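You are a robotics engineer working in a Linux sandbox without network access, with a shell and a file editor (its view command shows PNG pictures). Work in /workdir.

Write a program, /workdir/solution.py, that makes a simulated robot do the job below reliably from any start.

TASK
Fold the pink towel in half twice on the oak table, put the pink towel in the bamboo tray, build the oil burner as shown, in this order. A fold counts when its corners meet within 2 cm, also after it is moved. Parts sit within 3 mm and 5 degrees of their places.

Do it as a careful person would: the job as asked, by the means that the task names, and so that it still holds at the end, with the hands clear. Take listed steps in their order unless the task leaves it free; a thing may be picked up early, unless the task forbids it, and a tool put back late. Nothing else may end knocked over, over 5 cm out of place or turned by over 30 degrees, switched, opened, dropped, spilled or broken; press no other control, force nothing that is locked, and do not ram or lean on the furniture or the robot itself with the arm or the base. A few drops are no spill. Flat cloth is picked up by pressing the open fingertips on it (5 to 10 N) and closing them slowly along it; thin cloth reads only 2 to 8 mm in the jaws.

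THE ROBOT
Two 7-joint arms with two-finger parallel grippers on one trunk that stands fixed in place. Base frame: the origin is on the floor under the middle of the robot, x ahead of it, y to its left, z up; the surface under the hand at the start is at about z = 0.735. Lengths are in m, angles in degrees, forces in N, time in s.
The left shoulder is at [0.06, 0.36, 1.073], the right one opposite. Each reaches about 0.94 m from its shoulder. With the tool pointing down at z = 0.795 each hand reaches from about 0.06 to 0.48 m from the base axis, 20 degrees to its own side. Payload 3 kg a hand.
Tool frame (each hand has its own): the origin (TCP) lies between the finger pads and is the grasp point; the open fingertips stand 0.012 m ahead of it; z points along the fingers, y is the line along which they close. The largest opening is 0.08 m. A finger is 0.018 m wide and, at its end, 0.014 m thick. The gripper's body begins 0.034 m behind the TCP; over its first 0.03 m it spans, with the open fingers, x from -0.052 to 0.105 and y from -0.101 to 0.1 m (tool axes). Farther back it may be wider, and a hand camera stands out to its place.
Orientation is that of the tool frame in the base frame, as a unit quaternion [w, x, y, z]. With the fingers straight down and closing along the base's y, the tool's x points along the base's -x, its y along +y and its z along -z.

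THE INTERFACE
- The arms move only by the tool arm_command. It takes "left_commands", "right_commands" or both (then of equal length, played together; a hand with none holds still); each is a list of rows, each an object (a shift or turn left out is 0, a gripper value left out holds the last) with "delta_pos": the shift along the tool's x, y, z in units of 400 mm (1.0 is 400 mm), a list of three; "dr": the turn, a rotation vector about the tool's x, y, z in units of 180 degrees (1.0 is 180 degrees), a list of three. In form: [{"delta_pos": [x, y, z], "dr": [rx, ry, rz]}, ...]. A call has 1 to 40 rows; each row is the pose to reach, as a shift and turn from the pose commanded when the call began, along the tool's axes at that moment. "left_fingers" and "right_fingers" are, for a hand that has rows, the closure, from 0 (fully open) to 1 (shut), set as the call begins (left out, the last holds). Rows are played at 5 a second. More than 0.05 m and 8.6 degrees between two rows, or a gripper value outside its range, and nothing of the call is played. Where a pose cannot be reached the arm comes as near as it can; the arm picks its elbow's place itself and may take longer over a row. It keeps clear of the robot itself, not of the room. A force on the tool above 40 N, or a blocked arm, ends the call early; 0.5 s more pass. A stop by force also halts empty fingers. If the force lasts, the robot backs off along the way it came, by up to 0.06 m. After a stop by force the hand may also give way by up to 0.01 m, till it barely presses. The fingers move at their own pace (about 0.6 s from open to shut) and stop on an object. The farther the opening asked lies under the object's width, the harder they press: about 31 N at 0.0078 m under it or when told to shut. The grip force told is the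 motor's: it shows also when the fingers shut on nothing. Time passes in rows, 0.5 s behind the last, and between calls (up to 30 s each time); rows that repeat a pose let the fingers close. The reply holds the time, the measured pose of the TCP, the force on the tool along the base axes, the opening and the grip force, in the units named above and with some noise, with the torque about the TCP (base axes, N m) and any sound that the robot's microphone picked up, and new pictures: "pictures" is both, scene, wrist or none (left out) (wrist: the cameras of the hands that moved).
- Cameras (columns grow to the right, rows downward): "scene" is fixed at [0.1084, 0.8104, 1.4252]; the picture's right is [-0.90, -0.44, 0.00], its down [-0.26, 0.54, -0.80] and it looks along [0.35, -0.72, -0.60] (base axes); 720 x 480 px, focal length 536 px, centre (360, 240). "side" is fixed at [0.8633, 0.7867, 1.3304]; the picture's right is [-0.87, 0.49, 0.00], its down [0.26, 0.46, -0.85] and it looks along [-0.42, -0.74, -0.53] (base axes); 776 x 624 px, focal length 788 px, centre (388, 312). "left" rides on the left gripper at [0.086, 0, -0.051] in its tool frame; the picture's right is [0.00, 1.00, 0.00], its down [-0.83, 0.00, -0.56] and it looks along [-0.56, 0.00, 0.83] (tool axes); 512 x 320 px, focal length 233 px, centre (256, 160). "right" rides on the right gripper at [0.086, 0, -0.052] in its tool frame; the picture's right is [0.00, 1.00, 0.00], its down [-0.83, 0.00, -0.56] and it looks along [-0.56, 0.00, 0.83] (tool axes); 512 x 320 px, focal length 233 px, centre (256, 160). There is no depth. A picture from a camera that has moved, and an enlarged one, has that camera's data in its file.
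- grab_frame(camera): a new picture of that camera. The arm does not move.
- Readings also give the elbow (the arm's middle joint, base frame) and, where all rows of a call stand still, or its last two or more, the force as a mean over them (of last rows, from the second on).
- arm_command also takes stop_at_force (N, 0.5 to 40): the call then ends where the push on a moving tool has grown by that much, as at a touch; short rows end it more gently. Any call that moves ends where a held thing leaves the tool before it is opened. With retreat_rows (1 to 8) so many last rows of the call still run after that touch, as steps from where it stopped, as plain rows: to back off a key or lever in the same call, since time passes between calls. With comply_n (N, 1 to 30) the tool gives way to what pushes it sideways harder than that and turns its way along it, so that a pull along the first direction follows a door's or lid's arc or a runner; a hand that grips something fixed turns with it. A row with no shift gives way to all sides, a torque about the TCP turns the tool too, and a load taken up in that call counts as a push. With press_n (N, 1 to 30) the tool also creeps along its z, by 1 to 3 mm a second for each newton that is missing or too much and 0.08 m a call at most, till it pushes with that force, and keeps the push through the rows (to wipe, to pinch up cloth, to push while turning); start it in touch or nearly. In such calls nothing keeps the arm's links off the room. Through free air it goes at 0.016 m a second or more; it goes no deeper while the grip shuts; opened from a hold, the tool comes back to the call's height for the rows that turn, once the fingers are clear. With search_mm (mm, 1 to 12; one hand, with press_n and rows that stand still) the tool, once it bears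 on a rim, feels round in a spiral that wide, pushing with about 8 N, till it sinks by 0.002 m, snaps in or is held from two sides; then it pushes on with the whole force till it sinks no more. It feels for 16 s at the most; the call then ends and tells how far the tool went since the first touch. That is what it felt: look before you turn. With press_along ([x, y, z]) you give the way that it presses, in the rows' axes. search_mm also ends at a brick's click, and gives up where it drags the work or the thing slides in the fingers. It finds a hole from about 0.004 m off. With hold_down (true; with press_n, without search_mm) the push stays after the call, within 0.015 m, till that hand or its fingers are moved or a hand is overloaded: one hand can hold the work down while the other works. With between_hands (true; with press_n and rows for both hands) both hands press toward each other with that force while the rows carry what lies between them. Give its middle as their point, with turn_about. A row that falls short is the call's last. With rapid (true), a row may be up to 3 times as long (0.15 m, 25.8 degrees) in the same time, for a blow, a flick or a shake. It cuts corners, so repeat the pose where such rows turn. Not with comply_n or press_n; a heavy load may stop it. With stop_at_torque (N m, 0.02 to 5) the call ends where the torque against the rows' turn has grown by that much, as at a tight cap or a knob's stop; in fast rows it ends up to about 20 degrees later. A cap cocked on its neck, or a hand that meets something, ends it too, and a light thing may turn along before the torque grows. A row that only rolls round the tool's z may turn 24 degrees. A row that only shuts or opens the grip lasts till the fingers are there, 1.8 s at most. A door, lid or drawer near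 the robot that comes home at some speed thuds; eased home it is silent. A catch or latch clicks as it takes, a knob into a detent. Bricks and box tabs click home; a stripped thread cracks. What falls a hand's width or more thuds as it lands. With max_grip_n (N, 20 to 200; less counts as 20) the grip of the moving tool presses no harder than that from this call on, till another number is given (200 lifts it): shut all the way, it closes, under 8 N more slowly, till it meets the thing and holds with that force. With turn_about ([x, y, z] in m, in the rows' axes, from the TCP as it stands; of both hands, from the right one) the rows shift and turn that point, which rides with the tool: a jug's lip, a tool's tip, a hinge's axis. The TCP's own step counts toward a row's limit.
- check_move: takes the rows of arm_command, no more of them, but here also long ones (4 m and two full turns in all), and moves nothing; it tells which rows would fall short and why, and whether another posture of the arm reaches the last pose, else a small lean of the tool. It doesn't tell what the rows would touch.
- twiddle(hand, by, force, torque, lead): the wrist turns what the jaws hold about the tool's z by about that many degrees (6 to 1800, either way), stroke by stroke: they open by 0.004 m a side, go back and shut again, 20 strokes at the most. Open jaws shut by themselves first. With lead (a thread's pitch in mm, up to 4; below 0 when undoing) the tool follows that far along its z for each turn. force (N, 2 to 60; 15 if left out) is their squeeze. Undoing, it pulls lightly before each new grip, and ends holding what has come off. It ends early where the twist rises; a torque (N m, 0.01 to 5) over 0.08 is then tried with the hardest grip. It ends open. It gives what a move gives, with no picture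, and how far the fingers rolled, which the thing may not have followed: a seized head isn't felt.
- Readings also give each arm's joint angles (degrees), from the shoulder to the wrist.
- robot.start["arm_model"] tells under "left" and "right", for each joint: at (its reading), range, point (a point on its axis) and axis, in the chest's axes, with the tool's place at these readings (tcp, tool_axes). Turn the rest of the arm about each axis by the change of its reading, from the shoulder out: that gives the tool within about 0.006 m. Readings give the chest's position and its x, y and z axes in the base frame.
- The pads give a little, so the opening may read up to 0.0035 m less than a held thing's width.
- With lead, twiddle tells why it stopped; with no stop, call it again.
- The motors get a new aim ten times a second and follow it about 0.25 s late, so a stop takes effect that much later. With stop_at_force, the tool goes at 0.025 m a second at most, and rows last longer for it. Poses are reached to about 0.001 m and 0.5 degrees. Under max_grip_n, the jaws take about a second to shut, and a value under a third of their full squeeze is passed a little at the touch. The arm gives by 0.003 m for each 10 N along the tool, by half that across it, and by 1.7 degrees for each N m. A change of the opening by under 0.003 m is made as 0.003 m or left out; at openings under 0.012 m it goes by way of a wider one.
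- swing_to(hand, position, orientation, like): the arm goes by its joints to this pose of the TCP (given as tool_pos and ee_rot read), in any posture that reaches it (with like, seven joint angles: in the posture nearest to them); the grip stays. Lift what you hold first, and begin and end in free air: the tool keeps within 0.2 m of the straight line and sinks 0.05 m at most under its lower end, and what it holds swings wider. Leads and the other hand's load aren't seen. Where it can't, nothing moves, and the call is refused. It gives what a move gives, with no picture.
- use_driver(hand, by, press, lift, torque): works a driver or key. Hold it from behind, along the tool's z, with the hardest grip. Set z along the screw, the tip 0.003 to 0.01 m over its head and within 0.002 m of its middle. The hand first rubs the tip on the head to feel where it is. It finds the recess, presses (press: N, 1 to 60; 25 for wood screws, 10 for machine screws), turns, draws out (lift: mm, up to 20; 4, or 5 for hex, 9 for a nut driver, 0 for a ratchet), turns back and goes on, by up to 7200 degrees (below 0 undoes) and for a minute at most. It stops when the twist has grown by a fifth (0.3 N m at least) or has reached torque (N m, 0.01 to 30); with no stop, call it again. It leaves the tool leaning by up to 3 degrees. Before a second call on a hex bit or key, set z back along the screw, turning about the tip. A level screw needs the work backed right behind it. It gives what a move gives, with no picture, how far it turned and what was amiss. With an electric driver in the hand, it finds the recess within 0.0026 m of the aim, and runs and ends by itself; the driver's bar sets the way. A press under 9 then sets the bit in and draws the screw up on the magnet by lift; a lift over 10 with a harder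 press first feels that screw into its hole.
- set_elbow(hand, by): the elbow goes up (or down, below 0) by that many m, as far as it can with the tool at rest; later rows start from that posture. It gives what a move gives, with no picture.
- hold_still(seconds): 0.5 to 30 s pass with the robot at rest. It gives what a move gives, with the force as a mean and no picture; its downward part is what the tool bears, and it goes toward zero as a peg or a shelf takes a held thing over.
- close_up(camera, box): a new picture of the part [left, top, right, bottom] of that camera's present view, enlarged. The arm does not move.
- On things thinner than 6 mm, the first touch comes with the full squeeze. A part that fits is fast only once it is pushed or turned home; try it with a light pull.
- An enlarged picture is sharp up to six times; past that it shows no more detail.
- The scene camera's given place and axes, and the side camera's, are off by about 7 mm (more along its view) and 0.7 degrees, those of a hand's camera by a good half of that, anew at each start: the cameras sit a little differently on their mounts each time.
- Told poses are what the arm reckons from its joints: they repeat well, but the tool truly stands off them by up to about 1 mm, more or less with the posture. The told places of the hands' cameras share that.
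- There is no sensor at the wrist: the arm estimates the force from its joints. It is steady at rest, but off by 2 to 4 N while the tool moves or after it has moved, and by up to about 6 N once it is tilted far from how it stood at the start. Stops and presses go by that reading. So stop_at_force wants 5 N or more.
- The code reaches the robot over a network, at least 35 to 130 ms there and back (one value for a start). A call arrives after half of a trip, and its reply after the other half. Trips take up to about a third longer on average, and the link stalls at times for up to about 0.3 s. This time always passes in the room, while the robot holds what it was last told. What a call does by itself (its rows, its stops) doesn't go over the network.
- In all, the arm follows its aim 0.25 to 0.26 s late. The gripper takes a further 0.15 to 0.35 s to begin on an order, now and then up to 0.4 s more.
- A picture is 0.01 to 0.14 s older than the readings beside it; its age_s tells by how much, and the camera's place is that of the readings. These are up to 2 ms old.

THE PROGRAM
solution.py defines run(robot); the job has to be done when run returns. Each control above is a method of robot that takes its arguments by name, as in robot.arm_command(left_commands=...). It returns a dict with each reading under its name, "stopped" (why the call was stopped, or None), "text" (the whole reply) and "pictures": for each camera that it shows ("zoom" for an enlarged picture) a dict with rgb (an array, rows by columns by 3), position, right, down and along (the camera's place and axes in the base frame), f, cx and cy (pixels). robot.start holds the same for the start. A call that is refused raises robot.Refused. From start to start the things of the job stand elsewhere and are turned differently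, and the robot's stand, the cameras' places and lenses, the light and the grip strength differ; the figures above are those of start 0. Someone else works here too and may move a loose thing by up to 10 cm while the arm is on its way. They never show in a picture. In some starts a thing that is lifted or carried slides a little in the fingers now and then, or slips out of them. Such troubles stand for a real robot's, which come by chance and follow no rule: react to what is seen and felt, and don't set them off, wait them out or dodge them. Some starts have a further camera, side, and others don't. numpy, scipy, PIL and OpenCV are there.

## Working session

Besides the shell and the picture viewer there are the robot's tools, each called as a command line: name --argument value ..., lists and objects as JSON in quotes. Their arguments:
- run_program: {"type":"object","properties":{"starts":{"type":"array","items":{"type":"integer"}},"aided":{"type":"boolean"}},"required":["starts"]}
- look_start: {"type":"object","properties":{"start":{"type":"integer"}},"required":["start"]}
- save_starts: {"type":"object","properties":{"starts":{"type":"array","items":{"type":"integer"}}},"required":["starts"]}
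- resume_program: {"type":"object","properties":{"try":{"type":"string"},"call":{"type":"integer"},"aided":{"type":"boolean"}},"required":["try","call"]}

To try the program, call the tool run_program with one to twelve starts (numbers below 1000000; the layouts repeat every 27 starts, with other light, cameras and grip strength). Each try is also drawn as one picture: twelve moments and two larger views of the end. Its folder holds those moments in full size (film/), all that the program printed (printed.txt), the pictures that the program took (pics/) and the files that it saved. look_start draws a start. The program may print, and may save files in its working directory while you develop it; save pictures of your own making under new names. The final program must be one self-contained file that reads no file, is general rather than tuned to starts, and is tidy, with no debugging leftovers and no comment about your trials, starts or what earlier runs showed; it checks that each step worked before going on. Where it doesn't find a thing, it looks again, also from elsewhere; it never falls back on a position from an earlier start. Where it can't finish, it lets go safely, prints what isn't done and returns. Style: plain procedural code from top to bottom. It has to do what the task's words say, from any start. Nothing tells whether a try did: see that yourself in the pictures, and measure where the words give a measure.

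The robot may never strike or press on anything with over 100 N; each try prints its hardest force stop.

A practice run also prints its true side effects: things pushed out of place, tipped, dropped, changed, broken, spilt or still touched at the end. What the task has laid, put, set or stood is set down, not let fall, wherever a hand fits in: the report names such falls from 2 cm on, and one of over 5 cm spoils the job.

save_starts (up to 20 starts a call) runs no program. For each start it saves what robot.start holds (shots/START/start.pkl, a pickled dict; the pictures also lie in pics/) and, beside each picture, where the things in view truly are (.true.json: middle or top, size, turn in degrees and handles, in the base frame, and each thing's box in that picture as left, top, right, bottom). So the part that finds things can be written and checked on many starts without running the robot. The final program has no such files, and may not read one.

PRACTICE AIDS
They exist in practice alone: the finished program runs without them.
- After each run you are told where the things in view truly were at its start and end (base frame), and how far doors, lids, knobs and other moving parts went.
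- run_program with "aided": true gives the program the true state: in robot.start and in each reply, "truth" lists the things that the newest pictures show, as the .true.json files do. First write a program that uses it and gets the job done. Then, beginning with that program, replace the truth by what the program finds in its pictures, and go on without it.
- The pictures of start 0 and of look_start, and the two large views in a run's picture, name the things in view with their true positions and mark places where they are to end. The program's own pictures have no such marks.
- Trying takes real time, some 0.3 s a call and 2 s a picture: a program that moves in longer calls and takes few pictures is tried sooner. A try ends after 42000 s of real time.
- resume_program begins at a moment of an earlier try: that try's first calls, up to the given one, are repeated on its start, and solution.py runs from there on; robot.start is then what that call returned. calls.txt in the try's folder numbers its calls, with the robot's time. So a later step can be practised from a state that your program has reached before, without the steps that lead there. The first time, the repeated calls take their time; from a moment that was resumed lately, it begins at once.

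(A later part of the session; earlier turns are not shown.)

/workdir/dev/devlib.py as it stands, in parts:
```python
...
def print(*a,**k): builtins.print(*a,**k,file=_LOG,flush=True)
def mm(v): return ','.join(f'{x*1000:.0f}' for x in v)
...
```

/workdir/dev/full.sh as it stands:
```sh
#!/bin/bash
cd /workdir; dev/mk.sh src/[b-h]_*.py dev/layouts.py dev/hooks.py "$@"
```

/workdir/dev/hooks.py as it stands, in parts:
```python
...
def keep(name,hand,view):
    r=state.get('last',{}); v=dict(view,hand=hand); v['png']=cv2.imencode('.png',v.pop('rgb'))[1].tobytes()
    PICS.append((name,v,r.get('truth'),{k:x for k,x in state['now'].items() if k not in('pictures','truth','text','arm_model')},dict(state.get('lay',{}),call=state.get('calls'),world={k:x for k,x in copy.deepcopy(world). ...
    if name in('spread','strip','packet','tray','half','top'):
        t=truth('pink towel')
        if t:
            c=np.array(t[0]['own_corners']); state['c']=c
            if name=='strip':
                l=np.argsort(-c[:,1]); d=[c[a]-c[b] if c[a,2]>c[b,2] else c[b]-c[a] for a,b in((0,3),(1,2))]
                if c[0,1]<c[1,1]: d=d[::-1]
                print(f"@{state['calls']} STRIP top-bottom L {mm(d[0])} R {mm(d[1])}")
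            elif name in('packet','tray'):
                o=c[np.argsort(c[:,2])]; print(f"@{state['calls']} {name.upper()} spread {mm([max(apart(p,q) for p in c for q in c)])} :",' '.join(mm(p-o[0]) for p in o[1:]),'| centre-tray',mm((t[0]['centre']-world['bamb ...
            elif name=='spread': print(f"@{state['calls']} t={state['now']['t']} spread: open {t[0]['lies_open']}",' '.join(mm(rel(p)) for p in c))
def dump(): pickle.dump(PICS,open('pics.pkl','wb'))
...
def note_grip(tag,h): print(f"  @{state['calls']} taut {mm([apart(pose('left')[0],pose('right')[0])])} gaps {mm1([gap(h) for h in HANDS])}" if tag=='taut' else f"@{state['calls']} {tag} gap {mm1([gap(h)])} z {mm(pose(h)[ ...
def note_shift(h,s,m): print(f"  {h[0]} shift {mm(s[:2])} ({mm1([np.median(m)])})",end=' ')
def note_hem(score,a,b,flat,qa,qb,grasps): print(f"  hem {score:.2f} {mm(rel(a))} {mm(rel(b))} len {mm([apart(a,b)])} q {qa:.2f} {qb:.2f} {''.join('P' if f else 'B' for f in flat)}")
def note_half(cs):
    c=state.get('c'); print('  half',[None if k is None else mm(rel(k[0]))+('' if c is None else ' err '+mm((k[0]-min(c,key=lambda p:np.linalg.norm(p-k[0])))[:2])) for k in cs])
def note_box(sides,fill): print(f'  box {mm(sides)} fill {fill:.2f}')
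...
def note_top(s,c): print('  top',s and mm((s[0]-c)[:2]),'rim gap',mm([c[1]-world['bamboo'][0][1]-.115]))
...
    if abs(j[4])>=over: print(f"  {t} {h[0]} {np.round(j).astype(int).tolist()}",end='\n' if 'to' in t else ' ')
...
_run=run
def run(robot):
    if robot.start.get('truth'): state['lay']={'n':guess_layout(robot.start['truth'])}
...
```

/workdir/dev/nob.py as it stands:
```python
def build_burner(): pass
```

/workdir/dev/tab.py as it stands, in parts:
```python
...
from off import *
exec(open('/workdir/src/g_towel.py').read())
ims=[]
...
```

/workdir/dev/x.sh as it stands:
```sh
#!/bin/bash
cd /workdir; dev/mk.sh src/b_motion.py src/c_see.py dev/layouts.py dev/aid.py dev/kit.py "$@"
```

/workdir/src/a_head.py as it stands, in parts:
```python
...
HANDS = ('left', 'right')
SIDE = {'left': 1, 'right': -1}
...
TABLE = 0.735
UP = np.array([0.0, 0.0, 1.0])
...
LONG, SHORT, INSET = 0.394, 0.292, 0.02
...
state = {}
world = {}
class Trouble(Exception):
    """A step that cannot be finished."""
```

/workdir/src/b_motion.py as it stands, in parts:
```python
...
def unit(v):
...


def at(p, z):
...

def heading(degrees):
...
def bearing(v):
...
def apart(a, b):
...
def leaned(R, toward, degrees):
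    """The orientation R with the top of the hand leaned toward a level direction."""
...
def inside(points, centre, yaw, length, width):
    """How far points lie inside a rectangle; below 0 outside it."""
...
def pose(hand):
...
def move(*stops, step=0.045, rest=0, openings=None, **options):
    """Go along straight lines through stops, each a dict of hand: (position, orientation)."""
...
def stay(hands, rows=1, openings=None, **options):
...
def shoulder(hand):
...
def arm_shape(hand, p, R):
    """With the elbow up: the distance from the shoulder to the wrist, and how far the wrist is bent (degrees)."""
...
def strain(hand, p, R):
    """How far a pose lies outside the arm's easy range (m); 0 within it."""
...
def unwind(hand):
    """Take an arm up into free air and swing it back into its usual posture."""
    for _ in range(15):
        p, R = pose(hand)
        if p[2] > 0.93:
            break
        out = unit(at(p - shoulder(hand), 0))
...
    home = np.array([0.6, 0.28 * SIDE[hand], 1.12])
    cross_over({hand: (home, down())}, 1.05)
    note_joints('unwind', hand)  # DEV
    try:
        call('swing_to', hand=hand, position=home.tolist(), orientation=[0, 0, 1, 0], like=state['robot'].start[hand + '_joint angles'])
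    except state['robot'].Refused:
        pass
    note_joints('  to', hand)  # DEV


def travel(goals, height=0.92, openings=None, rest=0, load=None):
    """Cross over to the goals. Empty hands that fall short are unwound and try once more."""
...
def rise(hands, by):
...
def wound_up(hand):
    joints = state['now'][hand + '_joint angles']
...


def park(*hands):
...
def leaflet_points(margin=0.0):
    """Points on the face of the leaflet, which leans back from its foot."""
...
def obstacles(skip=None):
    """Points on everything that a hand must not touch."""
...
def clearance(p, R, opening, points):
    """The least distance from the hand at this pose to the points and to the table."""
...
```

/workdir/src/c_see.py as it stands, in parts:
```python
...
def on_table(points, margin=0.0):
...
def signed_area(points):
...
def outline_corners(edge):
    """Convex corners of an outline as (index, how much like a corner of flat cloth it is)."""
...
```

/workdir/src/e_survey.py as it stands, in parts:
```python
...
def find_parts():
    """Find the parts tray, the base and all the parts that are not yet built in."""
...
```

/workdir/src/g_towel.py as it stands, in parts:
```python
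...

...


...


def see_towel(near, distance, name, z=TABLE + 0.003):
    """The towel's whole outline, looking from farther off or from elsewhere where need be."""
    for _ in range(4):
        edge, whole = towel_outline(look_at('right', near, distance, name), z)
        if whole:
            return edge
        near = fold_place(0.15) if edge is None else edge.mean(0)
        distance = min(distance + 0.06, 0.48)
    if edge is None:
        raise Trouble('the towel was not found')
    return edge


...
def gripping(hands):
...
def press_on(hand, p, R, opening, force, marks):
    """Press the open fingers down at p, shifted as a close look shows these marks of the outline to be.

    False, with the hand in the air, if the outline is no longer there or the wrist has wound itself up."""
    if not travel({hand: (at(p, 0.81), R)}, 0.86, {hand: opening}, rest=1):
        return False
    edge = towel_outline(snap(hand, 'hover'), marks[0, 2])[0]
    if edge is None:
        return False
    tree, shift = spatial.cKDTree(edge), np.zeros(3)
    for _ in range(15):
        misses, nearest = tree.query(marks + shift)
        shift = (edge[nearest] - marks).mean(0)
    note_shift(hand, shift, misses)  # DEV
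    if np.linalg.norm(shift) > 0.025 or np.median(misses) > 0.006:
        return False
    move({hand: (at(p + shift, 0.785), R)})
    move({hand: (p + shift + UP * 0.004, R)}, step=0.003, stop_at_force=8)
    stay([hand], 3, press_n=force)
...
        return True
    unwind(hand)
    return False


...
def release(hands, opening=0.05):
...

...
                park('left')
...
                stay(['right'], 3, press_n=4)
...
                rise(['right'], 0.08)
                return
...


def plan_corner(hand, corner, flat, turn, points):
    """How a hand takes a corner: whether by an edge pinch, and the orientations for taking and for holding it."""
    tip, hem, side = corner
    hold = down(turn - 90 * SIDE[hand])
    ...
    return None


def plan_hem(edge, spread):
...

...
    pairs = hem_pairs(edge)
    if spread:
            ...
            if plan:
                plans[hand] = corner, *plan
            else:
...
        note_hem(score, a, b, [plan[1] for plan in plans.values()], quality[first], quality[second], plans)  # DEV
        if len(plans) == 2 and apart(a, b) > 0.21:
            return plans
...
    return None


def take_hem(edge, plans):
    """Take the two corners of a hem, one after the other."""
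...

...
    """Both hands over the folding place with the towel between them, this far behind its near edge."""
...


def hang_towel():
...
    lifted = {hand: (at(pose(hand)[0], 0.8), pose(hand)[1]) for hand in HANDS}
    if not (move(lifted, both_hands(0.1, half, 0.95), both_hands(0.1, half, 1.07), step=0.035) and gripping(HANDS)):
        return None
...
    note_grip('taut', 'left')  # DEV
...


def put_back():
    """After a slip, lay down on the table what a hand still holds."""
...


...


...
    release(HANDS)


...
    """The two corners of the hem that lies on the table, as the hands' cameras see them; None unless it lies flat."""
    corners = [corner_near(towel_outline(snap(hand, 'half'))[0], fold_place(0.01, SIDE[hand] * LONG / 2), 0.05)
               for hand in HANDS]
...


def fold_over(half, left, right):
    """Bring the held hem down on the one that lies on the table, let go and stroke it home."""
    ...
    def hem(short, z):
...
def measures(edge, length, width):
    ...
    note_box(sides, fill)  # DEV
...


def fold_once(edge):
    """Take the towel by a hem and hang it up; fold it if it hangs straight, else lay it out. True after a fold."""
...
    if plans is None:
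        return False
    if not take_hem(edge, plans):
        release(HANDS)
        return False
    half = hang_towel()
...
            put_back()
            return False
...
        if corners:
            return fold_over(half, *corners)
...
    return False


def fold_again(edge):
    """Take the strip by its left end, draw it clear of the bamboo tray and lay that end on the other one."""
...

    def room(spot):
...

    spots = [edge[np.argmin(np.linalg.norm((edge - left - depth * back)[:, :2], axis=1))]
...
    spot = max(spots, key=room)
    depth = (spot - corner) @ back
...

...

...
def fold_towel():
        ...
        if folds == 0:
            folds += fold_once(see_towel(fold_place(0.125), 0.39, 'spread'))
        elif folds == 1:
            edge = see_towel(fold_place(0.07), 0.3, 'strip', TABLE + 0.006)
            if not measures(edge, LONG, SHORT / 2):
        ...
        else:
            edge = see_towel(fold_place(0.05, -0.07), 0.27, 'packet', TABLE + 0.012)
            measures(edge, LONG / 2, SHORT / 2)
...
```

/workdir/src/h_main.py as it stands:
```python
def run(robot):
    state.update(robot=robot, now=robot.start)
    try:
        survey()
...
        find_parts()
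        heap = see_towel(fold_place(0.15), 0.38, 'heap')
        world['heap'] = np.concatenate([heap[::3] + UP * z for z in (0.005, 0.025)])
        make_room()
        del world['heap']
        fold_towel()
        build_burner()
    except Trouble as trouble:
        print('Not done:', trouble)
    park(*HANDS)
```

```bash
cd /workdir && python3 - <<'E'
s=open('src/g_towel.py').read()
a=s.index('def nearest_reach'); b=s.index('def see_towel')
s=s[:a]+'''def choose_place():
    """Choose where the towel's near hem lies while it is folded: beside the bamboo tray, as near as the arms allow."""
    middle = world['bamboo'][0][1] + 0.128 + LONG / 2
    asides = np.abs([middle + SIDE[hand] * (LONG / 2 - INSET) - shoulder(hand)[1] for hand in HANDS])
    ends = np.maximum(world['front'] + 0.025, 0.06 + np.sqrt(np.maximum(0, 0.335 ** 2 - asides ** 2)))
    left, right = np.maximum(ends, ends.max() - 0.045)
    world['place'] = np.array([(left + right) / 2, middle, TABLE]), bearing((LONG - 2 * INSET, right - left))


def fold_place(depth=0.0, aside=0.0, z=TABLE):
    """A point behind and to the left of the middle of that hem."""
    origin, yaw = world['place']
    return at(origin + depth * heading(yaw) + aside * heading(yaw + 90), z)


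'''+s[b:]
s=s.replace("near = fold_place() + (0.15, 0, 0) if","near = fold_place(0.15) if")
s=s.replace('''    stay([hand], 3, press_n=force)
    return True
''','''    stay([hand], 3, press_n=force)
    note_joints('', hand, 45)  # DEV
    if abs(state['now'][hand + '_joint angles'][4]) < 80:
        return True
    unwind(hand)
    return False
''')
s=s.replace("    False, with nothing touched, if the outline is no longer there.","    False, with the hand in the air, if the outline is no longer there or the wrist has wound itself up.")
a=s.index('def slide_towel'); b=s.index('def plan_corner')
s=s[:a]+'''def slide_towel(edge, corner):
    """Press on the towel near a corner that no hand has room for and drag it toward the free middle of the table."""
    points, contour = obstacles(), edge[:, :2].astype(np.float32)
    spots = [at(p + share * (edge.mean(0) - p), 0.755) for p in edge[::5] for share in (0.2, 0.35, 0.5, 0.75)]
    spots = [p for p in spots if cv2.pointPolygonTest(contour, tuple(p[:2]), True) > 0.02 and apart(p, corner) > 0.04]
    for p in sorted(spots, key=lambda p: apart(p, corner)):
        for R in (down(yaw) for yaw in (0, 30, -30, 60, 90)):
            if on_table(p, 0.02) and strain('right', p, R) == 0 and clearance(p, R, 0.03, points) > 0.006:
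                park('left')
                travel({'right': (at(p, 0.81), R)}, 0.88, {'right': 0.03})
                move({'right': (at(p, 0.75), R)}, step=0.003, stop_at_force=6)
                stay(['right'], 3, press_n=4)
                way = unit(fold_place(0.11) - at(corner, TABLE))
                move({'right': (pose('right')[0] + 0.07 * way, R)}, step=0.012, press_n=4)
                rise(['right'], 0.08)
                return
    raise Trouble('the towel lies where no hand gets at it')


'''+s[b:]
s=s.replace('''    """The corners of the likeliest hem that both hands have room for, each with its plan; None if there is none."""
    points, quality = obstacles(), dict(outline_corners(edge))
''','''    """The corners of the likeliest hem that both hands have room for, each with its plan.

    If there is no such hem, the towel is drawn away from what is in the way and None is returned."""
    points, quality, blocked = obstacles(), dict(outline_corners(edge)), []
''')
s=s.replace('''                plans[hand] = corner, *plan
''','''                plans[hand] = corner, *plan
            else:
                blocked.append(corner[0])
''')
s=s.replace('''            return plans
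    return None
''','''            return plans
    slide_towel(edge, blocked[0] if blocked else max(edge, key=lambda p: apart(p, fold_place(0.11))))
    return None
''')
a=s.index('def both_hands'); b=s.index('def put_back')
s=s[:a]+'''def both_hands(depth, half, z, aside=0.0):
    """Both hands over the folding place with the towel between them, this far behind its near edge."""
    return {hand: (fold_place(depth, aside + SIDE[hand] * half, z), down(world['place'][1] - 90 * SIDE[hand])) for hand in HANDS}


def hang_towel():
    """Lift the towel till it hangs free and draw its hem straight. Returns half the hands' distance; None after a slip."""
    half = min(apart(pose('left')[0], pose('right')[0]) / 2, LONG / 2 - INSET) - 0.008
    lifted = {hand: (at(pose(hand)[0], 0.8), pose(hand)[1]) for hand in HANDS}
    if not (move(lifted, both_hands(0.1, half, 0.95), both_hands(0.1, half, 1.07), step=0.035) and gripping(HANDS)):
        return None
    taut = not move(both_hands(0.1, LONG / 2 - INSET, 1.07), step=0.002, stop_at_force=5)
    note_grip('taut', 'left')  # DEV
    return apart(pose('left')[0], pose('right')[0]) / 2 - 0.003 * taut if gripping(HANDS) else None


'''+s[b:]
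a=s.index('def lay_half'); b=s.index('def free_corners')
s=s[:a]+'''def lay_half(half, aside):
    """Drag the lower half of the hanging towel onto the table, so that its free hem trails flat toward the robot."""
    way = ((-0.045, 1.024), (-0.005, 1.005), (0.045, 0.965), (0.165, 0.92), (0.186, 0.875))
    return (move(both_hands(0, half, 1.09, aside), both_hands(-0.045, half, 1.09, aside), step=0.03, rest=3)
            and move(*(both_hands(depth, half, z, aside) for depth, z in way), step=0.02) and gripping(HANDS))


def lay_rest(half, aside):
    far = min(0.26, ((leaflet_points() - fold_place()) @ heading(world['place'][1])).min() - 0.11)
    move(both_hands(far, half, 0.82, aside), both_hands(far, half, 0.78, aside), step=0.025)
    release(HANDS)


'''+s[b:]
s=s.replace("fold_place() + (0, SIDE[hand] * (half + INSET), 0), 0.05)","fold_place(0.01, SIDE[hand] * LONG / 2), 0.05)")
s=s.replace("def free_corners(half):","def free_corners():")
s=s.replace("    return -0.015 < sides[0] - length < 0.025 and -0.015 < sides[1] - width < 0.02 and fill > 0.88","    return -0.015 < sides[0] - length < 0.04 and -0.015 < sides[1] - width < 0.025 and fill > 0.86")
a=s.index('def lay_and_fold'); b=s.index('def fold_again')
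s=s[:a]+'''def fold_once(edge):
    """Take the towel by a hem and hang it up; fold it if it hangs straight, else lay it out. True after a fold."""
    plans = plan_hem(edge, signed_area(edge) > 0.65 * LONG * SHORT)
    if plans is None:
        return False
    if not take_hem(edge, plans):
        release(HANDS)
        return False
    half = hang_towel()
    straight = half is not None and half > LONG / 2 - INSET - 0.008 and all(plan[1] for plan in plans.values())
    aside = 0 if straight else 0.015
    for _ in range(2 if straight else 1):
        if half is None or not lay_half(half, aside):
            put_back()
            return False
        corners = straight and free_corners()
        if corners:
            return fold_over(half, *corners)
    lay_rest(half, aside)
    return False


'''+s[b:]
s=s.replace('''        return min(0.014, -inside(spot + np.linspace(-0.05, 0.021, 12)[:, None] * along, *world['tray'], 0.27, 0.22).max())
''','''        within = inside(spot + np.linspace(-0.05, 0.021, 12)[:, None] * along, *world['tray'], 0.27, 0.22)
        return min(0.014, max(-within.max(), within.min() - 0.005))
''')
s=s.replace("for depth in np.arange(0.07, 0.048, -0.005)]","\n             for depth in (0.07, 0.065, 0.075, 0.06, 0.08, 0.055, 0.085, 0.05)]").replace("axis=1))] \n","axis=1))]\n")
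s=s.replace("fold_place() + (0.125, 0, 0)","fold_place(0.125)").replace("fold_place() + (0.07, 0, 0)","fold_place(0.07)").replace("fold_place() + (0.07, -0.07, 0), 0.25","fold_place(0.05, -0.07), 0.27")
open('src/g_towel.py','w').write(s)

s=open('src/h_main.py').read()
s=s.replace("        find_parts()\n","        choose_place()\n        find_parts()\n").replace("fold_place() + (0.17, 0, 0)","fold_place(0.15)")
open('src/h_main.py','w').write(s)

s=open('src/b_motion.py').read()
s=s.replace('''        out = unit(at(p - shoulder(hand), 0)) * (arm_shape(hand, p, R)[0] < 0.27)
        move({hand: (p + 0.025 * out + 0.04 * UP, R)})
''','''        out = unit(at(p - shoulder(hand), 0))
        if state['now'][hand + '_joint angles'][5] < -20 and p[2] > 0.8:
            R = leaned(R, -out, 7)
        move({hand: (p + 0.025 * out * (arm_shape(hand, p, R)[0] < 0.25) + 0.04 * UP, R)})
''')
s=s.replace("return abs(joints[2]) > 40 or abs(joints[4]) > 80","return abs(joints[2]) > 45 or abs(joints[4]) > 80")
open('src/b_motion.py','w').write(s)
h=open('dev/hooks.py').read()
a=h.index('def note_joints'); b=h.index('_run=run')
h=h[:a]+'''def note_joints(t,h,over=0):
    j=state['now'][h+'_joint angles']
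    if abs(j[4])>=over: print(f"  {t} {h[0]} {np.round(j).astype(int).tolist()}",end='\\n' if 'to' in t else ' ')
def rel(p): o,y=world['place']; return [(np.array(p)-o)@heading(y),(np.array(p)-o)@heading(y+90)]
'''+h[b:]
h=h.replace("mm((p-fold_place())[:2])","mm(rel(p))").replace("mm((a-fold_place())[:2])","mm(rel(a))").replace("mm((b-fold_place())[:2])","mm(rel(b))").replace("mm((k[0]-fold_place())[:2])","mm(rel(k[0]))").replace("flat {flat} hands {len(grasps)}","{''.join('P' if f else 'B' for f in flat)}")
open('dev/hooks.py','w').write(h)
E
cat > dev/sum.sh <<'E'
#!/bin/bash
# sum.sh nruns : compact towel log
cd /workdir; for d in $(ls -d runs/* | tail -${1:-1}); do echo "== $d"; grep -v "^survey\|parts \[" $d/log.txt | sed 's/; the commanded pose.*//; s/stopped in row//; s/out of reach, approached as far as the arm can/UNREACHED/; s/ (1 is at the shoulder)//; s/@[0-9]* [a-z]* [lr] yaws [-0-9,]* pitch [-0-9]* dz [-0-9.]* //g; s/ shift / /; s/  */ /g' | awk '{k=$0; sub(/@[0-9]+/,"",k); if(k!=p) print; p=k}' | cut -c1-${2:-150} | head -${3:-40}; done
E
chmod +x dev/sum.sh; dev/full.sh dev/nob.py
```

```text
(no output)
```

run_program --starts '[2,8,14,24,5,9]' --aided true

```text
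start 2: the program ran to its end; ended at 285 s after 148 calls; force stops 0; side effects: none; picture: runs/030_start2/film.png
truly, at the start (base frame, m): pink towel middle [0.55, -0.074, 0.754], its own corners [[0.551, -0.006, 0.738], [0.428, -0.101, 0.738], [0.634, -0.185, 0.74], [0.641, 0.035, 0.741]], 34% lying open; oak table top [0.685, -0.09, 0.735], turned -90.0 degrees; bamboo tray top [0.545, -0.435, 0.74], turned -90.0 degrees; burner base middle [0.613, 0.245, 0.746], turned -90.0 degrees; unlit tealight middle [0.49, 0.094, 0.743], turned -142.0 degrees; burner chimney middle [0.748, 0.223, 0.769], turned -14.0 degrees; oil dish middle [0.482, 0.295, 0.749], turned 95.0 degrees; geranium oil bottle middle [0.432, 0.41, 0.765], turned -139.0 degrees; geranium oil bottle middle [0.462, 0.034, 0.765], turned 160.0 degrees; burner parts tray middle [0.535, 0.255, 0.739], turned -90.0 degrees; bamboo tray middle [0.545, -0.435, 0.745], turned -90.0 degrees; oil burner leaflet middle [0.824, -0.043, 0.868], turned -93.0 degrees
truly, at the end (base frame, m): pink towel middle [0.557, -0.432, 0.757], its own corners [[0.664, -0.494, 0.755], [0.657, -0.491, 0.752], [0.659, -0.488, 0.743], [0.652, -0.496, 0.769]], 24% lying open; oak table top [0.685, -0.09, 0.735], turned -90.0 degrees; bamboo tray top [0.545, -0.435, 0.74], turned -90.0 degrees; burner base middle [0.613, 0.245, 0.746], turned -90.0 degrees; unlit tealight middle [0.486, 0.188, 0.747], turned 8.0 degrees; burner chimney middle [0.748, 0.223, 0.769], turned -14.0 degrees; oil dish middle [0.482, 0.295, 0.749], turned 95.0 degrees; geranium oil bottle middle [0.432, 0.41, 0.765], turned -139.0 degrees; geranium oil bottle middle [0.526, 0.387, 0.765], turned 160.0 degrees; bamboo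 tray middle [0.545, -0.435, 0.745], turned -90.0 degrees; burner parts tray middle [0.535, 0.255, 0.739], turned -90.0 degrees
truly, parts that move: foot soak pump slides from 0 (shut) to 13 (open) mm: -0 at the start, -0 to -0 on the way, -0 at the end

start 8: the program ran to its end; ended at 338 s after 175 calls; force stops 1, the hardest at 40 N; side effects: none; picture: runs/030_start8/film.png
truly, at the start (base frame, m): pink towel middle [0.531, -0.011, 0.754], its own corners [[0.498, 0.057, 0.738], [0.431, -0.084, 0.738], [0.66, -0.074, 0.739], [0.541, 0.123, 0.738]], 33% lying open; oak table top [0.635, -0.04, 0.735], turned -90.0 degrees; bamboo tray top [0.495, -0.385, 0.74], turned -90.0 degrees; burner base middle [0.563, 0.295, 0.746], turned -90.0 degrees; unlit tealight middle [0.483, 0.228, 0.747], turned -147.0 degrees; burner chimney middle [0.391, 0.335, 0.773], turned -169.0 degrees; oil dish middle [0.396, 0.109, 0.745], turned 22.0 degrees; geranium oil bottle middle [0.681, 0.257, 0.765], turned 138.0 degrees; geranium oil bottle middle [0.33, 0.258, 0.765], turned 41.0 degrees; burner parts tray middle [0.485, 0.305, 0.739], turned -90.0 degrees; oil burner leaflet middle [0.848, -0.075, 0.868], turned -93.0 degrees; bamboo tray middle [0.495, -0.385, 0.745], turned -90.0 degrees
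truly, at the end (base frame, m): pink towel middle [0.512, -0.377, 0.757], its own corners [[0.62, -0.445, 0.756], [0.613, -0.435, 0.753], [0.608, -0.44, 0.75], [0.604, -0.442, 0.769]], 23% lying open; oak table top [0.635, -0.04, 0.735], turned -90.0 degrees; bamboo tray top [0.495, -0.385, 0.74], turned -90.0 degrees; burner base middle [0.563, 0.295, 0.746], turned -90.0 degrees; unlit tealight middle [0.483, 0.228, 0.747], turned -147.0 degrees; burner chimney middle [0.391, 0.335, 0.773], turned -169.0 degrees; oil dish middle [0.396, 0.241, 0.749], turned -68.0 degrees; geranium oil bottle middle [0.677, 0.283, 0.765], turned 138.0 degrees; geranium oil bottle middle [0.396, 0.443, 0.765], turned 91.0 degrees; face scrub tube middle [0.564, -0.812, 1.125], turned -179.0 degrees; bamboo tray middle [0.495, -0.385, 0.745], turned -90.0 degrees; face scrub tube middle [0.647, -0.81, 1.125], turned -179.0 degrees; burner parts tray middle [0.485, 0.305, 0.739], turned -90.0 degrees; day cream jar middle [0.349, -0.822, 1.077], turned -179.0 degrees; face scrub tube middle [0.726, -0.81, 1.125], turned 179.0 degrees; face scrub tube middle [0.562, -0.871, 1.125], turned -178.0 degrees

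start 14: the program ran to its end; ended at 575 s after 301 calls; force stops 0; side effects: none; picture: runs/030_start14/film.png
truly, at the start (base frame, m): pink towel middle [0.593, 0.058, 0.754], its own corners [[0.547, 0.117, 0.738], [0.511, -0.036, 0.738], [0.724, 0.027, 0.74], [0.595, 0.181, 0.751]], 32% lying open; oak table top [0.635, 0.06, 0.735], turned -90.0 degrees; bamboo tray top [0.495, -0.285, 0.74], turned -90.0 degrees; burner base middle [0.618, 0.281, 0.746], turned -89.0 degrees; unlit tealight middle [0.499, 0.272, 0.747], turned 32.0 degrees; burner chimney middle [0.517, 0.343, 0.773], turned -89.0 degrees; oil dish middle [0.338, 0.194, 0.745], turned 5.0 degrees; geranium oil bottle middle [0.365, 0.315, 0.765], turned 80.0 degrees; geranium oil bottle middle [0.386, 0.573, 0.765], turned -41.0 degrees; bamboo tray middle [0.495, -0.285, 0.745], turned -90.0 degrees; burner parts tray middle [0.54, 0.289, 0.739], turned -89.0 degrees; oil burner leaflet middle [0.839, 0.116, 0.868], turned -92.0 degrees
truly, at the end (base frame, m): pink towel middle [0.507, -0.28, 0.757], its own corners [[0.611, -0.338, 0.767], [0.612, -0.341, 0.761], [0.598, -0.349, 0.748], [0.599, -0.337, 0.782]], 23% lying open; oak table top [0.635, 0.06, 0.735], turned -90.0 degrees; bamboo tray top [0.495, -0.285, 0.74], turned -90.0 degrees; burner base middle [0.613, 0.239, 0.746], turned -74.0 degrees; unlit tealight middle [0.489, 0.252, 0.747], turned 27.0 degrees; burner chimney middle [0.518, 0.442, 0.769], turned -89.0 degrees; oil dish middle [0.458, 0.502, 0.745], turned -130.0 degrees; geranium oil bottle middle [0.399, 0.422, 0.765], turned 80.0 degrees; geranium oil bottle middle [0.386, 0.573, 0.765], turned -41.0 degrees; face scrub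 tube middle [0.564, -0.712, 1.125], turned -179.0 degrees; face scrub tube middle [0.647, -0.71, 1.125], turned -179.0 degrees; face scrub tube middle [0.562, -0.771, 1.125], turned -178.0 degrees; face scrub tube middle [0.476, -0.773, 1.125], turned 178.0 degrees; face scrub tube middle [0.725, -0.711, 1.125], turned 179.0 degrees; face scrub tube middle [0.646, -0.773, 1.125], turned 178.0 degrees; face scrub tube middle [0.728, -0.773, 1.125], turned -178.0 degrees

start 24: the program ran to its end; ended at 316 s after 164 calls; force stops 0; side effects: none; picture: runs/030_start24/film.png
truly, at the start (base frame, m): pink towel middle [0.572, -0.109, 0.755], its own corners [[0.552, -0.04, 0.738], [0.464, -0.167, 0.738], [0.681, -0.201, 0.757], [0.612, 0.022, 0.738]], 32% lying open; oak table top [0.585, -0.09, 0.735], turned -90.0 degrees; bamboo tray top [0.445, -0.435, 0.74], turned -90.0 degrees; burner base middle [0.513, 0.245, 0.746], turned -90.0 degrees; unlit tealight middle [0.421, 0.331, 0.747], turned -151.0 degrees; burner chimney middle [0.265, 0.31, 0.769], turned 115.0 degrees; oil dish middle [0.368, 0.424, 0.745], turned 72.0 degrees; geranium oil bottle middle [0.267, 0.239, 0.765], turned -2.0 degrees; geranium oil bottle middle [0.568, 0.113, 0.765], turned 105.0 degrees; burner parts tray middle [0.435, 0.255, 0.739], turned -90.0 degrees; oil burner leaflet middle [0.751, -0.039, 0.868], turned -83.0 degrees; bamboo tray middle [0.445, -0.435, 0.745], turned -90.0 degrees
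truly, at the end (base frame, m): pink towel middle [0.536, -0.101, 0.749], its own corners [[0.397, -0.048, 0.738], [0.529, -0.314, 0.738], [0.495, -0.161, 0.738], [0.45, 0.055, 0.748]], 40% lying open; oak table top [0.585, -0.09, 0.735], turned -90.0 degrees; bamboo tray top [0.445, -0.435, 0.74], turned -90.0 degrees; burner base middle [0.513, 0.245, 0.746], turned -90.0 degrees; unlit tealight middle [0.421, 0.331, 0.747], turned -151.0 degrees; burner chimney middle [0.265, 0.31, 0.769], turned 115.0 degrees; oil dish middle [0.368, 0.424, 0.745], turned 72.0 degrees; geranium oil bottle middle [0.267, 0.239, 0.765], turned -2.0 degrees; geranium oil bottle middle [0.609, 0.232, 0.765], turned 84.0 degrees; bamboo tray middle [0.445, -0.435, 0.745], turned -90.0 degrees; face scrub tube middle [0.514, -0.862, 1.125], turned -179.0 degrees; face scrub tube middle [0.597, -0.86, 1.125], turned -179.0 degrees; burner parts tray middle [0.435, 0.255, 0.739], turned -90.0 degrees; face scrub tube middle [0.676, -0.86, 1.125], turned 179.0 degrees

start 5: the program ran to its end; ended at 261 s after 140 calls; force stops 0; side effects: none; picture: runs/030_start5/film.png
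truly, at the start (base frame, m): pink towel middle [0.576, -0.082, 0.755], its own corners [[0.574, -0.012, 0.738], [0.458, -0.119, 0.738], [0.675, -0.184, 0.74], [0.64, 0.035, 0.738]], 32% lying open; oak table top [0.685, -0.09, 0.735], turned -90.0 degrees; bamboo tray top [0.545, -0.435, 0.74], turned -90.0 degrees; burner base middle [0.663, 0.135, 0.746], turned -102.0 degrees; unlit tealight middle [0.378, 0.168, 0.743], turned -67.0 degrees; burner chimney middle [0.425, 0.45, 0.769], turned -5.0 degrees; oil dish middle [0.643, 0.396, 0.745], turned 69.0 degrees; geranium oil bottle middle [0.588, 0.144, 0.769], turned 2.0 degrees; geranium oil bottle middle [0.46, 0.334, 0.765], turned -103.0 degrees; burner parts tray middle [0.589, 0.161, 0.739], turned -102.0 degrees; bamboo tray middle [0.545, -0.435, 0.745], turned -90.0 degrees; oil burner leaflet middle [0.888, 0.007, 0.868], turned -91.0 degrees
truly, at the end (base frame, m): pink towel middle [0.556, -0.422, 0.755], its own corners [[0.664, -0.483, 0.752], [0.653, -0.484, 0.75], [0.657, -0.481, 0.746], [0.644, -0.49, 0.763]], 25% lying open; oak table top [0.685, -0.09, 0.735], turned -90.0 degrees; bamboo tray top [0.545, -0.435, 0.74], turned -90.0 degrees; burner base middle [0.665, 0.132, 0.746], turned -100.0 degrees; unlit tealight middle [0.378, 0.168, 0.743], turned -67.0 degrees; burner chimney middle [0.425, 0.45, 0.769], turned -5.0 degrees; oil dish middle [0.643, 0.396, 0.745], turned 69.0 degrees; geranium oil bottle middle [0.584, 0.225, 0.769], turned 5.0 degrees; geranium oil bottle middle [0.46, 0.334, 0.765], turned -103.0 degrees; till cash key middle [0.259, 0.637, 1.074], slid to -0.0 (shut 0.0, open 0.002); till void key middle [0.259, 0.706, 1.096], slid to -0.0 (shut 0.0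, open 0.002); bamboo tray middle [0.545, -0.435, 0.745], turned -90.0 degrees; face scrub tube middle [0.614, -0.862, 1.125], turned -179.0 degrees; face scrub tube middle [0.697, -0.86, 1.125], turned -179.0 degrees
truly, parts that move: till cash key slides from 0 (shut) to 2 (open) mm: -0 at the start, -0 to -0 on the way, -0 at the end; till void key slides from 0 (shut) to 2 (open) mm: -0 at the start, -0 to -0 on the way, -0 at the end

start 9: the program ran to its end; ended at 776 s after 364 calls; force stops 0; side effects: none; picture: runs/030_start9/film.png
truly, at the start (base frame, m): pink towel middle [0.551, -0.072, 0.755], its own corners [[0.557, -0.003, 0.738], [0.43, -0.088, 0.738], [0.632, -0.184, 0.74], [0.612, 0.028, 0.738]], 32% lying open; oak table top [0.635, -0.09, 0.735], turned -90.0 degrees; bamboo tray top [0.495, -0.435, 0.74], turned -90.0 degrees; burner base middle [0.639, 0.158, 0.746], turned -91.0 degrees; unlit tealight middle [0.477, 0.103, 0.747], turned -171.0 degrees; burner chimney middle [0.54, 0.225, 0.773], turned -91.0 degrees; oil dish middle [0.407, 0.398, 0.745], turned -107.0 degrees; geranium oil bottle middle [0.376, 0.122, 0.765], turned -135.0 degrees; geranium oil bottle middle [0.47, 0.206, 0.769], turned -174.0 degrees; burner parts tray middle [0.561, 0.17, 0.739], turned -91.0 degrees; oil burner leaflet middle [0.844, -0.188, 0.868], turned -93.0 degrees; bamboo tray middle [0.495, -0.435, 0.745], turned -90.0 degrees
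truly, at the end (base frame, m): pink towel middle [0.425, -0.073, 0.741], its own corners [[0.343, 0.12, 0.738], [0.363, -0.277, 0.738], [0.376, -0.271, 0.746], [0.338, 0.114, 0.741]], 52% lying open; oak table top [0.635, -0.09, 0.735], turned -90.0 degrees; bamboo tray top [0.495, -0.435, 0.74], turned -90.0 degrees; burner base middle [0.666, 0.044, 0.746], turned -152.0 degrees; unlit tealight middle [0.602, 0.143, 0.747], turned -134.0 degrees; burner chimney middle [0.539, 0.336, 0.769], turned -90.0 degrees; oil dish middle [0.407, 0.398, 0.745], turned -107.0 degrees; geranium oil bottle middle [0.377, 0.247, 0.765], turned -134.0 degrees; geranium oil bottle middle [0.656, 0.215, 0.769], turned 135.0 degrees; bamboo tray middle [0.495, -0.435, 0.745], turned -90.0 degrees
```

```bash
cd /workdir && dev/sum.sh 6
```

```text
== runs/030_start14
 unwind l [20, -2, -11, 114, 0, 68, 9] to l [20, -2, -11, 114, 0, 68, 9]
@75 t=127.9 spread: open 0.32 193,97 175,-59 380,28 234,166
 hem 1.91 398,-10 237,180 len 248 q 0.60 0.71 
@82 t=144.6 spread: open 0.32 160,45 182,-80 379,29 176,130
@84 t=146.0 spread: open 0.32 160,45 182,-80 379,29 176,130
 hem 1.71 348,84 177,135 len 178 q 0.66 0.62 B
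 hem 1.67 113,54 189,-80 len 153 q 0.56 0.83 BB
 hem 1.60 189,-80 397,-2 len 223 q 0.83 0.60 B
 hem 1.50 397,-2 177,135 len 259 q 0.60 0.62 B
@91 t=159.6 spread: open 0.33 140,38 163,-109 314,14 172,159
 hem 2.42 334,-21 174,173 len 252 q 0.65 0.84 P
@98 t=172.9 spread: open 0.33 97,40 147,-128 248,26 160,169
 hem 2.83 267,-15 163,187 len 227 q 0.86 0.99 B
@105 t=186.3 spread: open 0.32 79,14 145,-130 250,27 131,142
 hem 2.18 273,-10 131,150 len 214 q 0.77 0.70 BB
 l 1,4 (1.3) @113 bite gap 3.9 z 751
 r -8,4 (0.7) @121 bite gap 4.4 z 751
 @124 taut 314 gaps 3.9,4.3
@132 t=247.3 spread: open 0.87 24,190 21,-170 296,-174 309,175
@134 t=248.7 spread: open 0.87 24,190 21,-170 296,-174 309,175
 hem 2.48 21,200 18,-180 len 380 q 0.59 0.88 BP
 l 4,-9 (0.9) @142 bite gap 8.3 z 753
 r 1,14 (2.0) @152 edge gap 3.2 z 756
@159 t=297.1 spread: open 0.39 111,176 155,-189 93,-201 111,180
 hem 3.55 106,195 69,-214 len 411 q 0.86 0.92 B
 hem 3.52 162,-207 187,194 len 402 q 0.64 0.80 P
@166 t=311.7 spread: open 0.34 110,179 166,-145 109,-154 111,183
 hem 3.28 173,-156 187,197 len 354 q 0.63 0.90 B
 hem 3.14 104,199 80,-166 len 366 q 0.87 0.89 BB
 l -0,-1 (0.9) @174 bite gap 3.1 z 751
 r 1,6 (0.8) @182 bite gap 6.7 z 750
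 @185 taut 354 gaps 3.0,6.3
@193 t=364.0 spread: open 0.42 349,135 320,-176 151,-161 263,189
@195 t=365.5 spread: open 0.42 349,135 320,-176 151,-161 263,189
 hem 3.30 331,-182 320,219 len 402 q 0.64 0.87 
@202 t=379.3 spread: open 0.4 311,135 320,-177 151,-161 204,194
 hem 3.68 204,208 153,-159 len 370 q 0.79 0.92 B
@209 t=391.9 spread: open 0.37 274,124 320,-177 151,-162 150,148
 hem 3.04 333,-187 275,128 len 320 q 0.57 0.84 B
 hem 2.96 148,156 153,-160 len 316 q 0.71 0.80 PB
== runs/030_start2
 unwind l [96, 28, -99, 112, 29, 75, -12] to l [19, -2, -10, 114, 0, 68, 8]
@53 t=101.4 spread: open 0.34 177,97 49,8 251,-86 268,134
 hem 2.18 226,-116 271,133 len 253 q 0.53 0.82 BB
 l -1,2 (0.8) @61 bite gap 3.3 z 750
 r -0,8 (0.4) @69 bite gap 4.8 z 751
 @72 taut 303 gaps 3.0,4.4
@80 t=159.4 spread: open 0.9 -22,181 12,-210 264,-152 276,186
@82 t=160.8 spread: open 0.9 -22,181 12,-210 264,-152 276,186
 hem 2.70 -18,181 11,-212 len 395 q 0.86 0.84 PP
 l -5,2 (0.3) @92 edge gap 5.2 z 750
 r -3,8 (0.5) r [13, 23, 12, 154, 72, -6, -156] @101 edge gap 3.0 z 751
 @103 taut 350 gaps 5.2,2.6
 half ['12,210 err -3,2', '-16,-183 err -3,3']
@114 STRIP top-bottom L -1,-12,13 R 4,2,10
 box 413,152 fill 0.95
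 spot D 71 room 14 r 0,2 (0.3) @123 edge gap 9.6 z 752
 top 3,6 rim gap 43
@130 PACKET spread 4 : 2,2,6 -1,-1,12 3,0,22 | centre-tray -97,257
 box 207,156 fill 0.94
 r -3,0 (1.1) r [45, 22, -14, 156, 60, 6, -69] @139 bite gap 11.1 z 751
@145 TRAY spread 12 : -2,-3,9 5,-6,12 -7,-8,26 | centre-tray 11,4
 box 206,154 fill 0.86
 unwind r [57, -3, -48, 114, -3, 68, 10] to r [22, -2, -13, 114, 0, 68, 9]
END t 284.9 calls 148
== runs/030_start24
@45 t=74.3 spread: open 0.32 195,45 92,-70 303,-131 262,99
 hem 2.05 283,-164 264,98 len 263 q 0.69 0.72 
 hem 1.99 305,-137 264,98 len 239 q 0.44 0.72 
@52 t=87.6 spread: open 0.31 139,8 85,-81 302,-120 206,76
 hem 2.45 290,-158 208,76 len 248 q 0.91 0.83 B
@59 t=101.0 spread: open 0.32 117,24 81,-80 262,-71 229,111
 hem 2.51 243,-111 230,111 len 222 q 0.84 0.79 B
@66 t=114.5 spread: open 0.32 88,52 71,-85 206,-26 221,133
 hem 2.60 190,-70 224,134 len 206 q 0.84 0.81 BB
@73 t=128.4 spread: open 0.3 60,34 64,-92 205,-23 193,90
 hem 2.09 197,-70 195,91 len 161 q 0.79 0.74 BB
@80 t=141.8 spread: open 0.31 53,58 71,-47 224,31 187,143
 hem 1.97 227,-13 190,143 len 161 q 0.58 0.83 BB
@87 t=155.1 spread: open 0.3 36,30 57,-80 205,-1 166,99
 hem 1.99 212,-49 167,100 len 156 q 0.77 0.84 BB
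@94 t=168.7 spread: open 0.35 91,9 90,-104 257,-1 171,128
 hem 2.05 272,-48 173,130 len 204 q 0.59 0.72 B
@101 t=182.0 spread: open 0.34 46,11 84,-108 198,21 137,143
 hem 1.99 216,-23 139,145 len 185 q 0.64 0.76 BB
@108 t=195.7 spread: open 0.33 32,-7 83,-111 195,23 118,115
 hem 1.79 218,-19 119,116 len 168 q 0.62 0.83 BB
@115 t=209.2 spread: open 0.35 54,49 83,-111 227,25 147,164
 hem 2.07 239,-24 149,165 len 210 q 0.46 0.83 BB
 hem 1.93 230,14 149,165 len 172 q 0.62 0.83 BB
 hem 1.81 149,165 14,70 len 166 q 0.83 0.56 BB
@122 t=223.2 spread: open 0.33 36,16 83,-111 222,26 136,119
 hem 1.74 240,-19 137,119 len 172 q 0.58 0.83 B
@129 t=236.8 spread: open 0.33 -2,10 82,-112 157,37 110,131
@131 t=238.2 spread: open 0.33 -2,10 82,-112 157,37 110,131
 hem 1.29 112,132 -44,6 len 201 q 0.60 0.39 BB
 hem 1.12 79,-145 112,132 len 280 q 0.67 0.60 BB
 l -0,1 (0.7) @139 bite gap 3.6 z 750
 r 1,12 (1.0) @147 bite gap 6.4 z 758
 @150 taut 353 gaps 3.1,5.3
@158 t=300.4 spread: open 0.44 40,57 138,-224 123,-68 144,222
 hem 2.30 247,-162 143,241 len 416 q 0.21 0.80 
Not done: the towel is not folded
END t 316.3 calls 164
== runs/030_start5
@36 t=62.0 spread: open 0.32 199,86 79,-15 293,-90 267,131
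 hem 2.26 279,-119 268,136 len 255 q 0.34 1.00 BB
 l -0,-3 (0.6) @44 bite gap 5.6 z 751
 r -3,4 (0.8) @52 bite gap 5.4 z 747
 @55 taut 316 gaps 5.3,5.3
@63 t=126.4 spread: open 0.91 16,186 40,-206 310,-135 306,187
 hem 2.61 16,189 38,-208 len 398 q 0.98 0.75 PP
 l 1,-1 (0.9) @73 edge gap 4.3 z 751
 r -1,6 (0.6) r [17, 23, 6, 154, 55, -3, -144] @82 edge gap 4.0 z 751
 @84 taut 349 gaps 4.2,3.7
 half ['12,206 err -2,1', '-13,-185 err -8,2']
@95 STRIP top-bottom L 0,-10,18 R 1,2,11
 box 426,163 fill 0.88
 spot D 70 room -8 r 1,-2 (1.6) @104 edge gap 5.3 z 760
@108 STRIP top-bottom L -4,-6,12 R 0,2,11
 box 412,160 fill 0.91
 spot D 53 room 1 r -0,-1 (1.9) @117 edge gap 6.0 z 754
 top -1,1 rim gap 43
@124 PACKET spread 14 : -1,0,6 -1,-10,10 3,3,19 | centre-tray -98,246
 box 211,155 fill 0.94
 r -3,3 (1.0) r [33, 21, -6, 157, 49, 3, -66] @133 bite gap 7.9 z 750
@139 TRAY spread 21 : -4,-3,4 7,-2,6 -13,-9,17 | centre-tray 10,10
 box 210,155 fill 0.88
END t 261.2 calls 140
== runs/030_start8
@58 t=104.2 spread: open 0.33 163,96 78,-35 307,-54 214,156
 hem 2.05 289,-92 215,155 len 257 q 0.64 0.81 BB
 l -1,-1 (0.6) @66 bite gap 2.7 z 753
 [@67 3 (left hand): the held thing left the tool]
 r -1,6 (1.1) @74 bite gap 4.2 z 752
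@80 t=152.3 spread: open 0.33 159,97 78,-35 314,-50 209,162
 hem 2.30 301,-88 211,164 len 267 q 0.92 0.74 BB
 l -1,-1 (0.7) [@88 1 (left hand): the force on the tool passed its limit at 40 N]
@88 bite gap 17.7 z 748
 r -2,4 (1.8) @96 bite gap 4.8 z 752
 @99 taut 309 gaps 3.5,4.2
@107 t=209.5 spread: open 0.97 23,187 18,-200 311,-198 315,175
@109 t=211.0 spread: open 0.97 23,187 18,-200 311,-198 315,175
 hem 2.70 24,185 18,-205 len 390 q 0.95 0.66 PP
 unwind r [73, -5, -63, 114, -5, 68, 12] to r [32, -2, -24, 114, -1, 68, 9]
 l -2,2 (0.5) l [36, 23, -4, 152, -48, 2, -6] @121 edge gap 5.9 z 750
 r -1,2 (0.6) @130 edge gap 4.6 z 751
 @132 taut 353 gaps 5.8,4.1
 half ['8,207 err -0,1', '-12,-191 err -1,-1']
@143 STRIP top-bottom L -5,-11,9 R 5,2,15
 box 415,152 fill 0.94
 spot D 71 room 14 r 0,0 (0.5) @152 edge gap 10.9 z 752
 top 2,4 rim gap 43
@159 PACKET spread 18 : 3,1,6 -5,-4,13 13,-1,20 | centre-tray -77,264
 box 204,155 fill 0.95
 r 1,4 (0.6) @168 bite gap 12.6 z 753
@174 TRAY spread 16 : 5,5,3 12,-5,6 -4,-2,19 | centre-tray 14,7
 box 210,155 fill 0.82
END t 337.9 calls 175
== runs/030_start9
@21 chimney l yaws -40,-40 pitch -0 pre chimney q 0.10 err 37.6 0
@79 t=146.3 spread: open 0.32 205,77 68,8 257,-112 263,101
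 hem 1.28 230,-140 265,101 len 244 q 0.52 0.19 BB
 l 0,-3 (2.8) @87 bite gap 7.1 z 753
 r -2,3 (1.0) @95 bite gap 5.7 z 751
 @98 taut 276 gaps 6.3,5.5
@106 t=208.0 spread: open 0.6 70,179 8,-114 266,-93 231,184
 hem 3.41 87,223 8,-113 len 345 q 0.69 0.89 BB
 l 11,-12 (0.8) @114 bite gap 12.8 z 755
 r -1,0 (0.6) @122 bite gap 3.6 z 751
 @125 taut 302 gaps 8.4,2.7
@133 t=266.1 spread: open 0.64 207,156 226,-156 3,-143 136,35
 hem 1.77 17,109 4,-144 len 253 q 0.60 0.91 BP
 l 7,-2 (0.9) @141 bite gap 6.5 z 754
 r 3,23 (6.0) @149 t=304.8 spread: open 0.57 148,135 193,-152 -28,-102 103,27
 hem 2.92 231,-154 215,166 len 321 q 0.62 0.81 B
@156 t=318.1 spread: open 0.5 109,76 202,-151 -29,-107 97,18
 hem 3.06 13,133 -29,-107 len 244 q 0.90 0.84 BB
 l 12,-11 (2.2) @164 bite gap 6.3 z 750
 r -15,13 (1.1) @172 bite gap 4.8 z 750
 @175 taut 207 gaps 6.3,4.6
@183 t=382.2 spread: open 0.43 49,172 107,-71 309,-68 193,45
 hem 2.39 307,-65 298,144 len 209 q 0.96 0.64 B
@190 t=399.0 spread: open 0.4 17,166 107,-103 304,-49 142,3
 hem 1.75 24,184 69,-100 len 288 q 0.39 0.67 BB
 l 7,-10 (2.6) l [5, 32, 29, 140, -54, 18, 40] @198 bite gap 5.3 z 747
 r -1,2 (0.6) @206 bite gap 8.4 z 752
 @209 taut 344 gaps 5.3,6.7
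 unwind l [-64, -7, 70, 114, 7, 69, 3] to l [-11, -2, 19, 114, 1, 68, 8]
@221 t=476.8 spread: open 0.52 211,171 236,-147 86,-188 187,120
 hem 3.18 270,-173 298,172 len 346 q 0.62 0.86 B
@228 t=493.9 spread: open 0.48 181,141 237,-147 90,-198 145,81
 hem 2.71 273,-172 191,167 len 348 q 0.80 0.91 BB
 l 1,-12 (3.8) @236 bite gap 6.5 z 751
 r -12,-7 (1.4) @244 bite gap 3.4 z 752
 @247 taut 353 gaps 3.2,3.2
@255 t=552.5 spread: open 0.56 229,213 202,-128 128,-227 92,160
 hem 3.70 253,-188 289,201 len 391 q 0.77 0.79 B
@262 t=569.4 spread: open 0.53 199,189 202,-128 128,-227 90,159
 hem 3.37 94,153 130,-227 len 382 q 0.91 0.83 P
```

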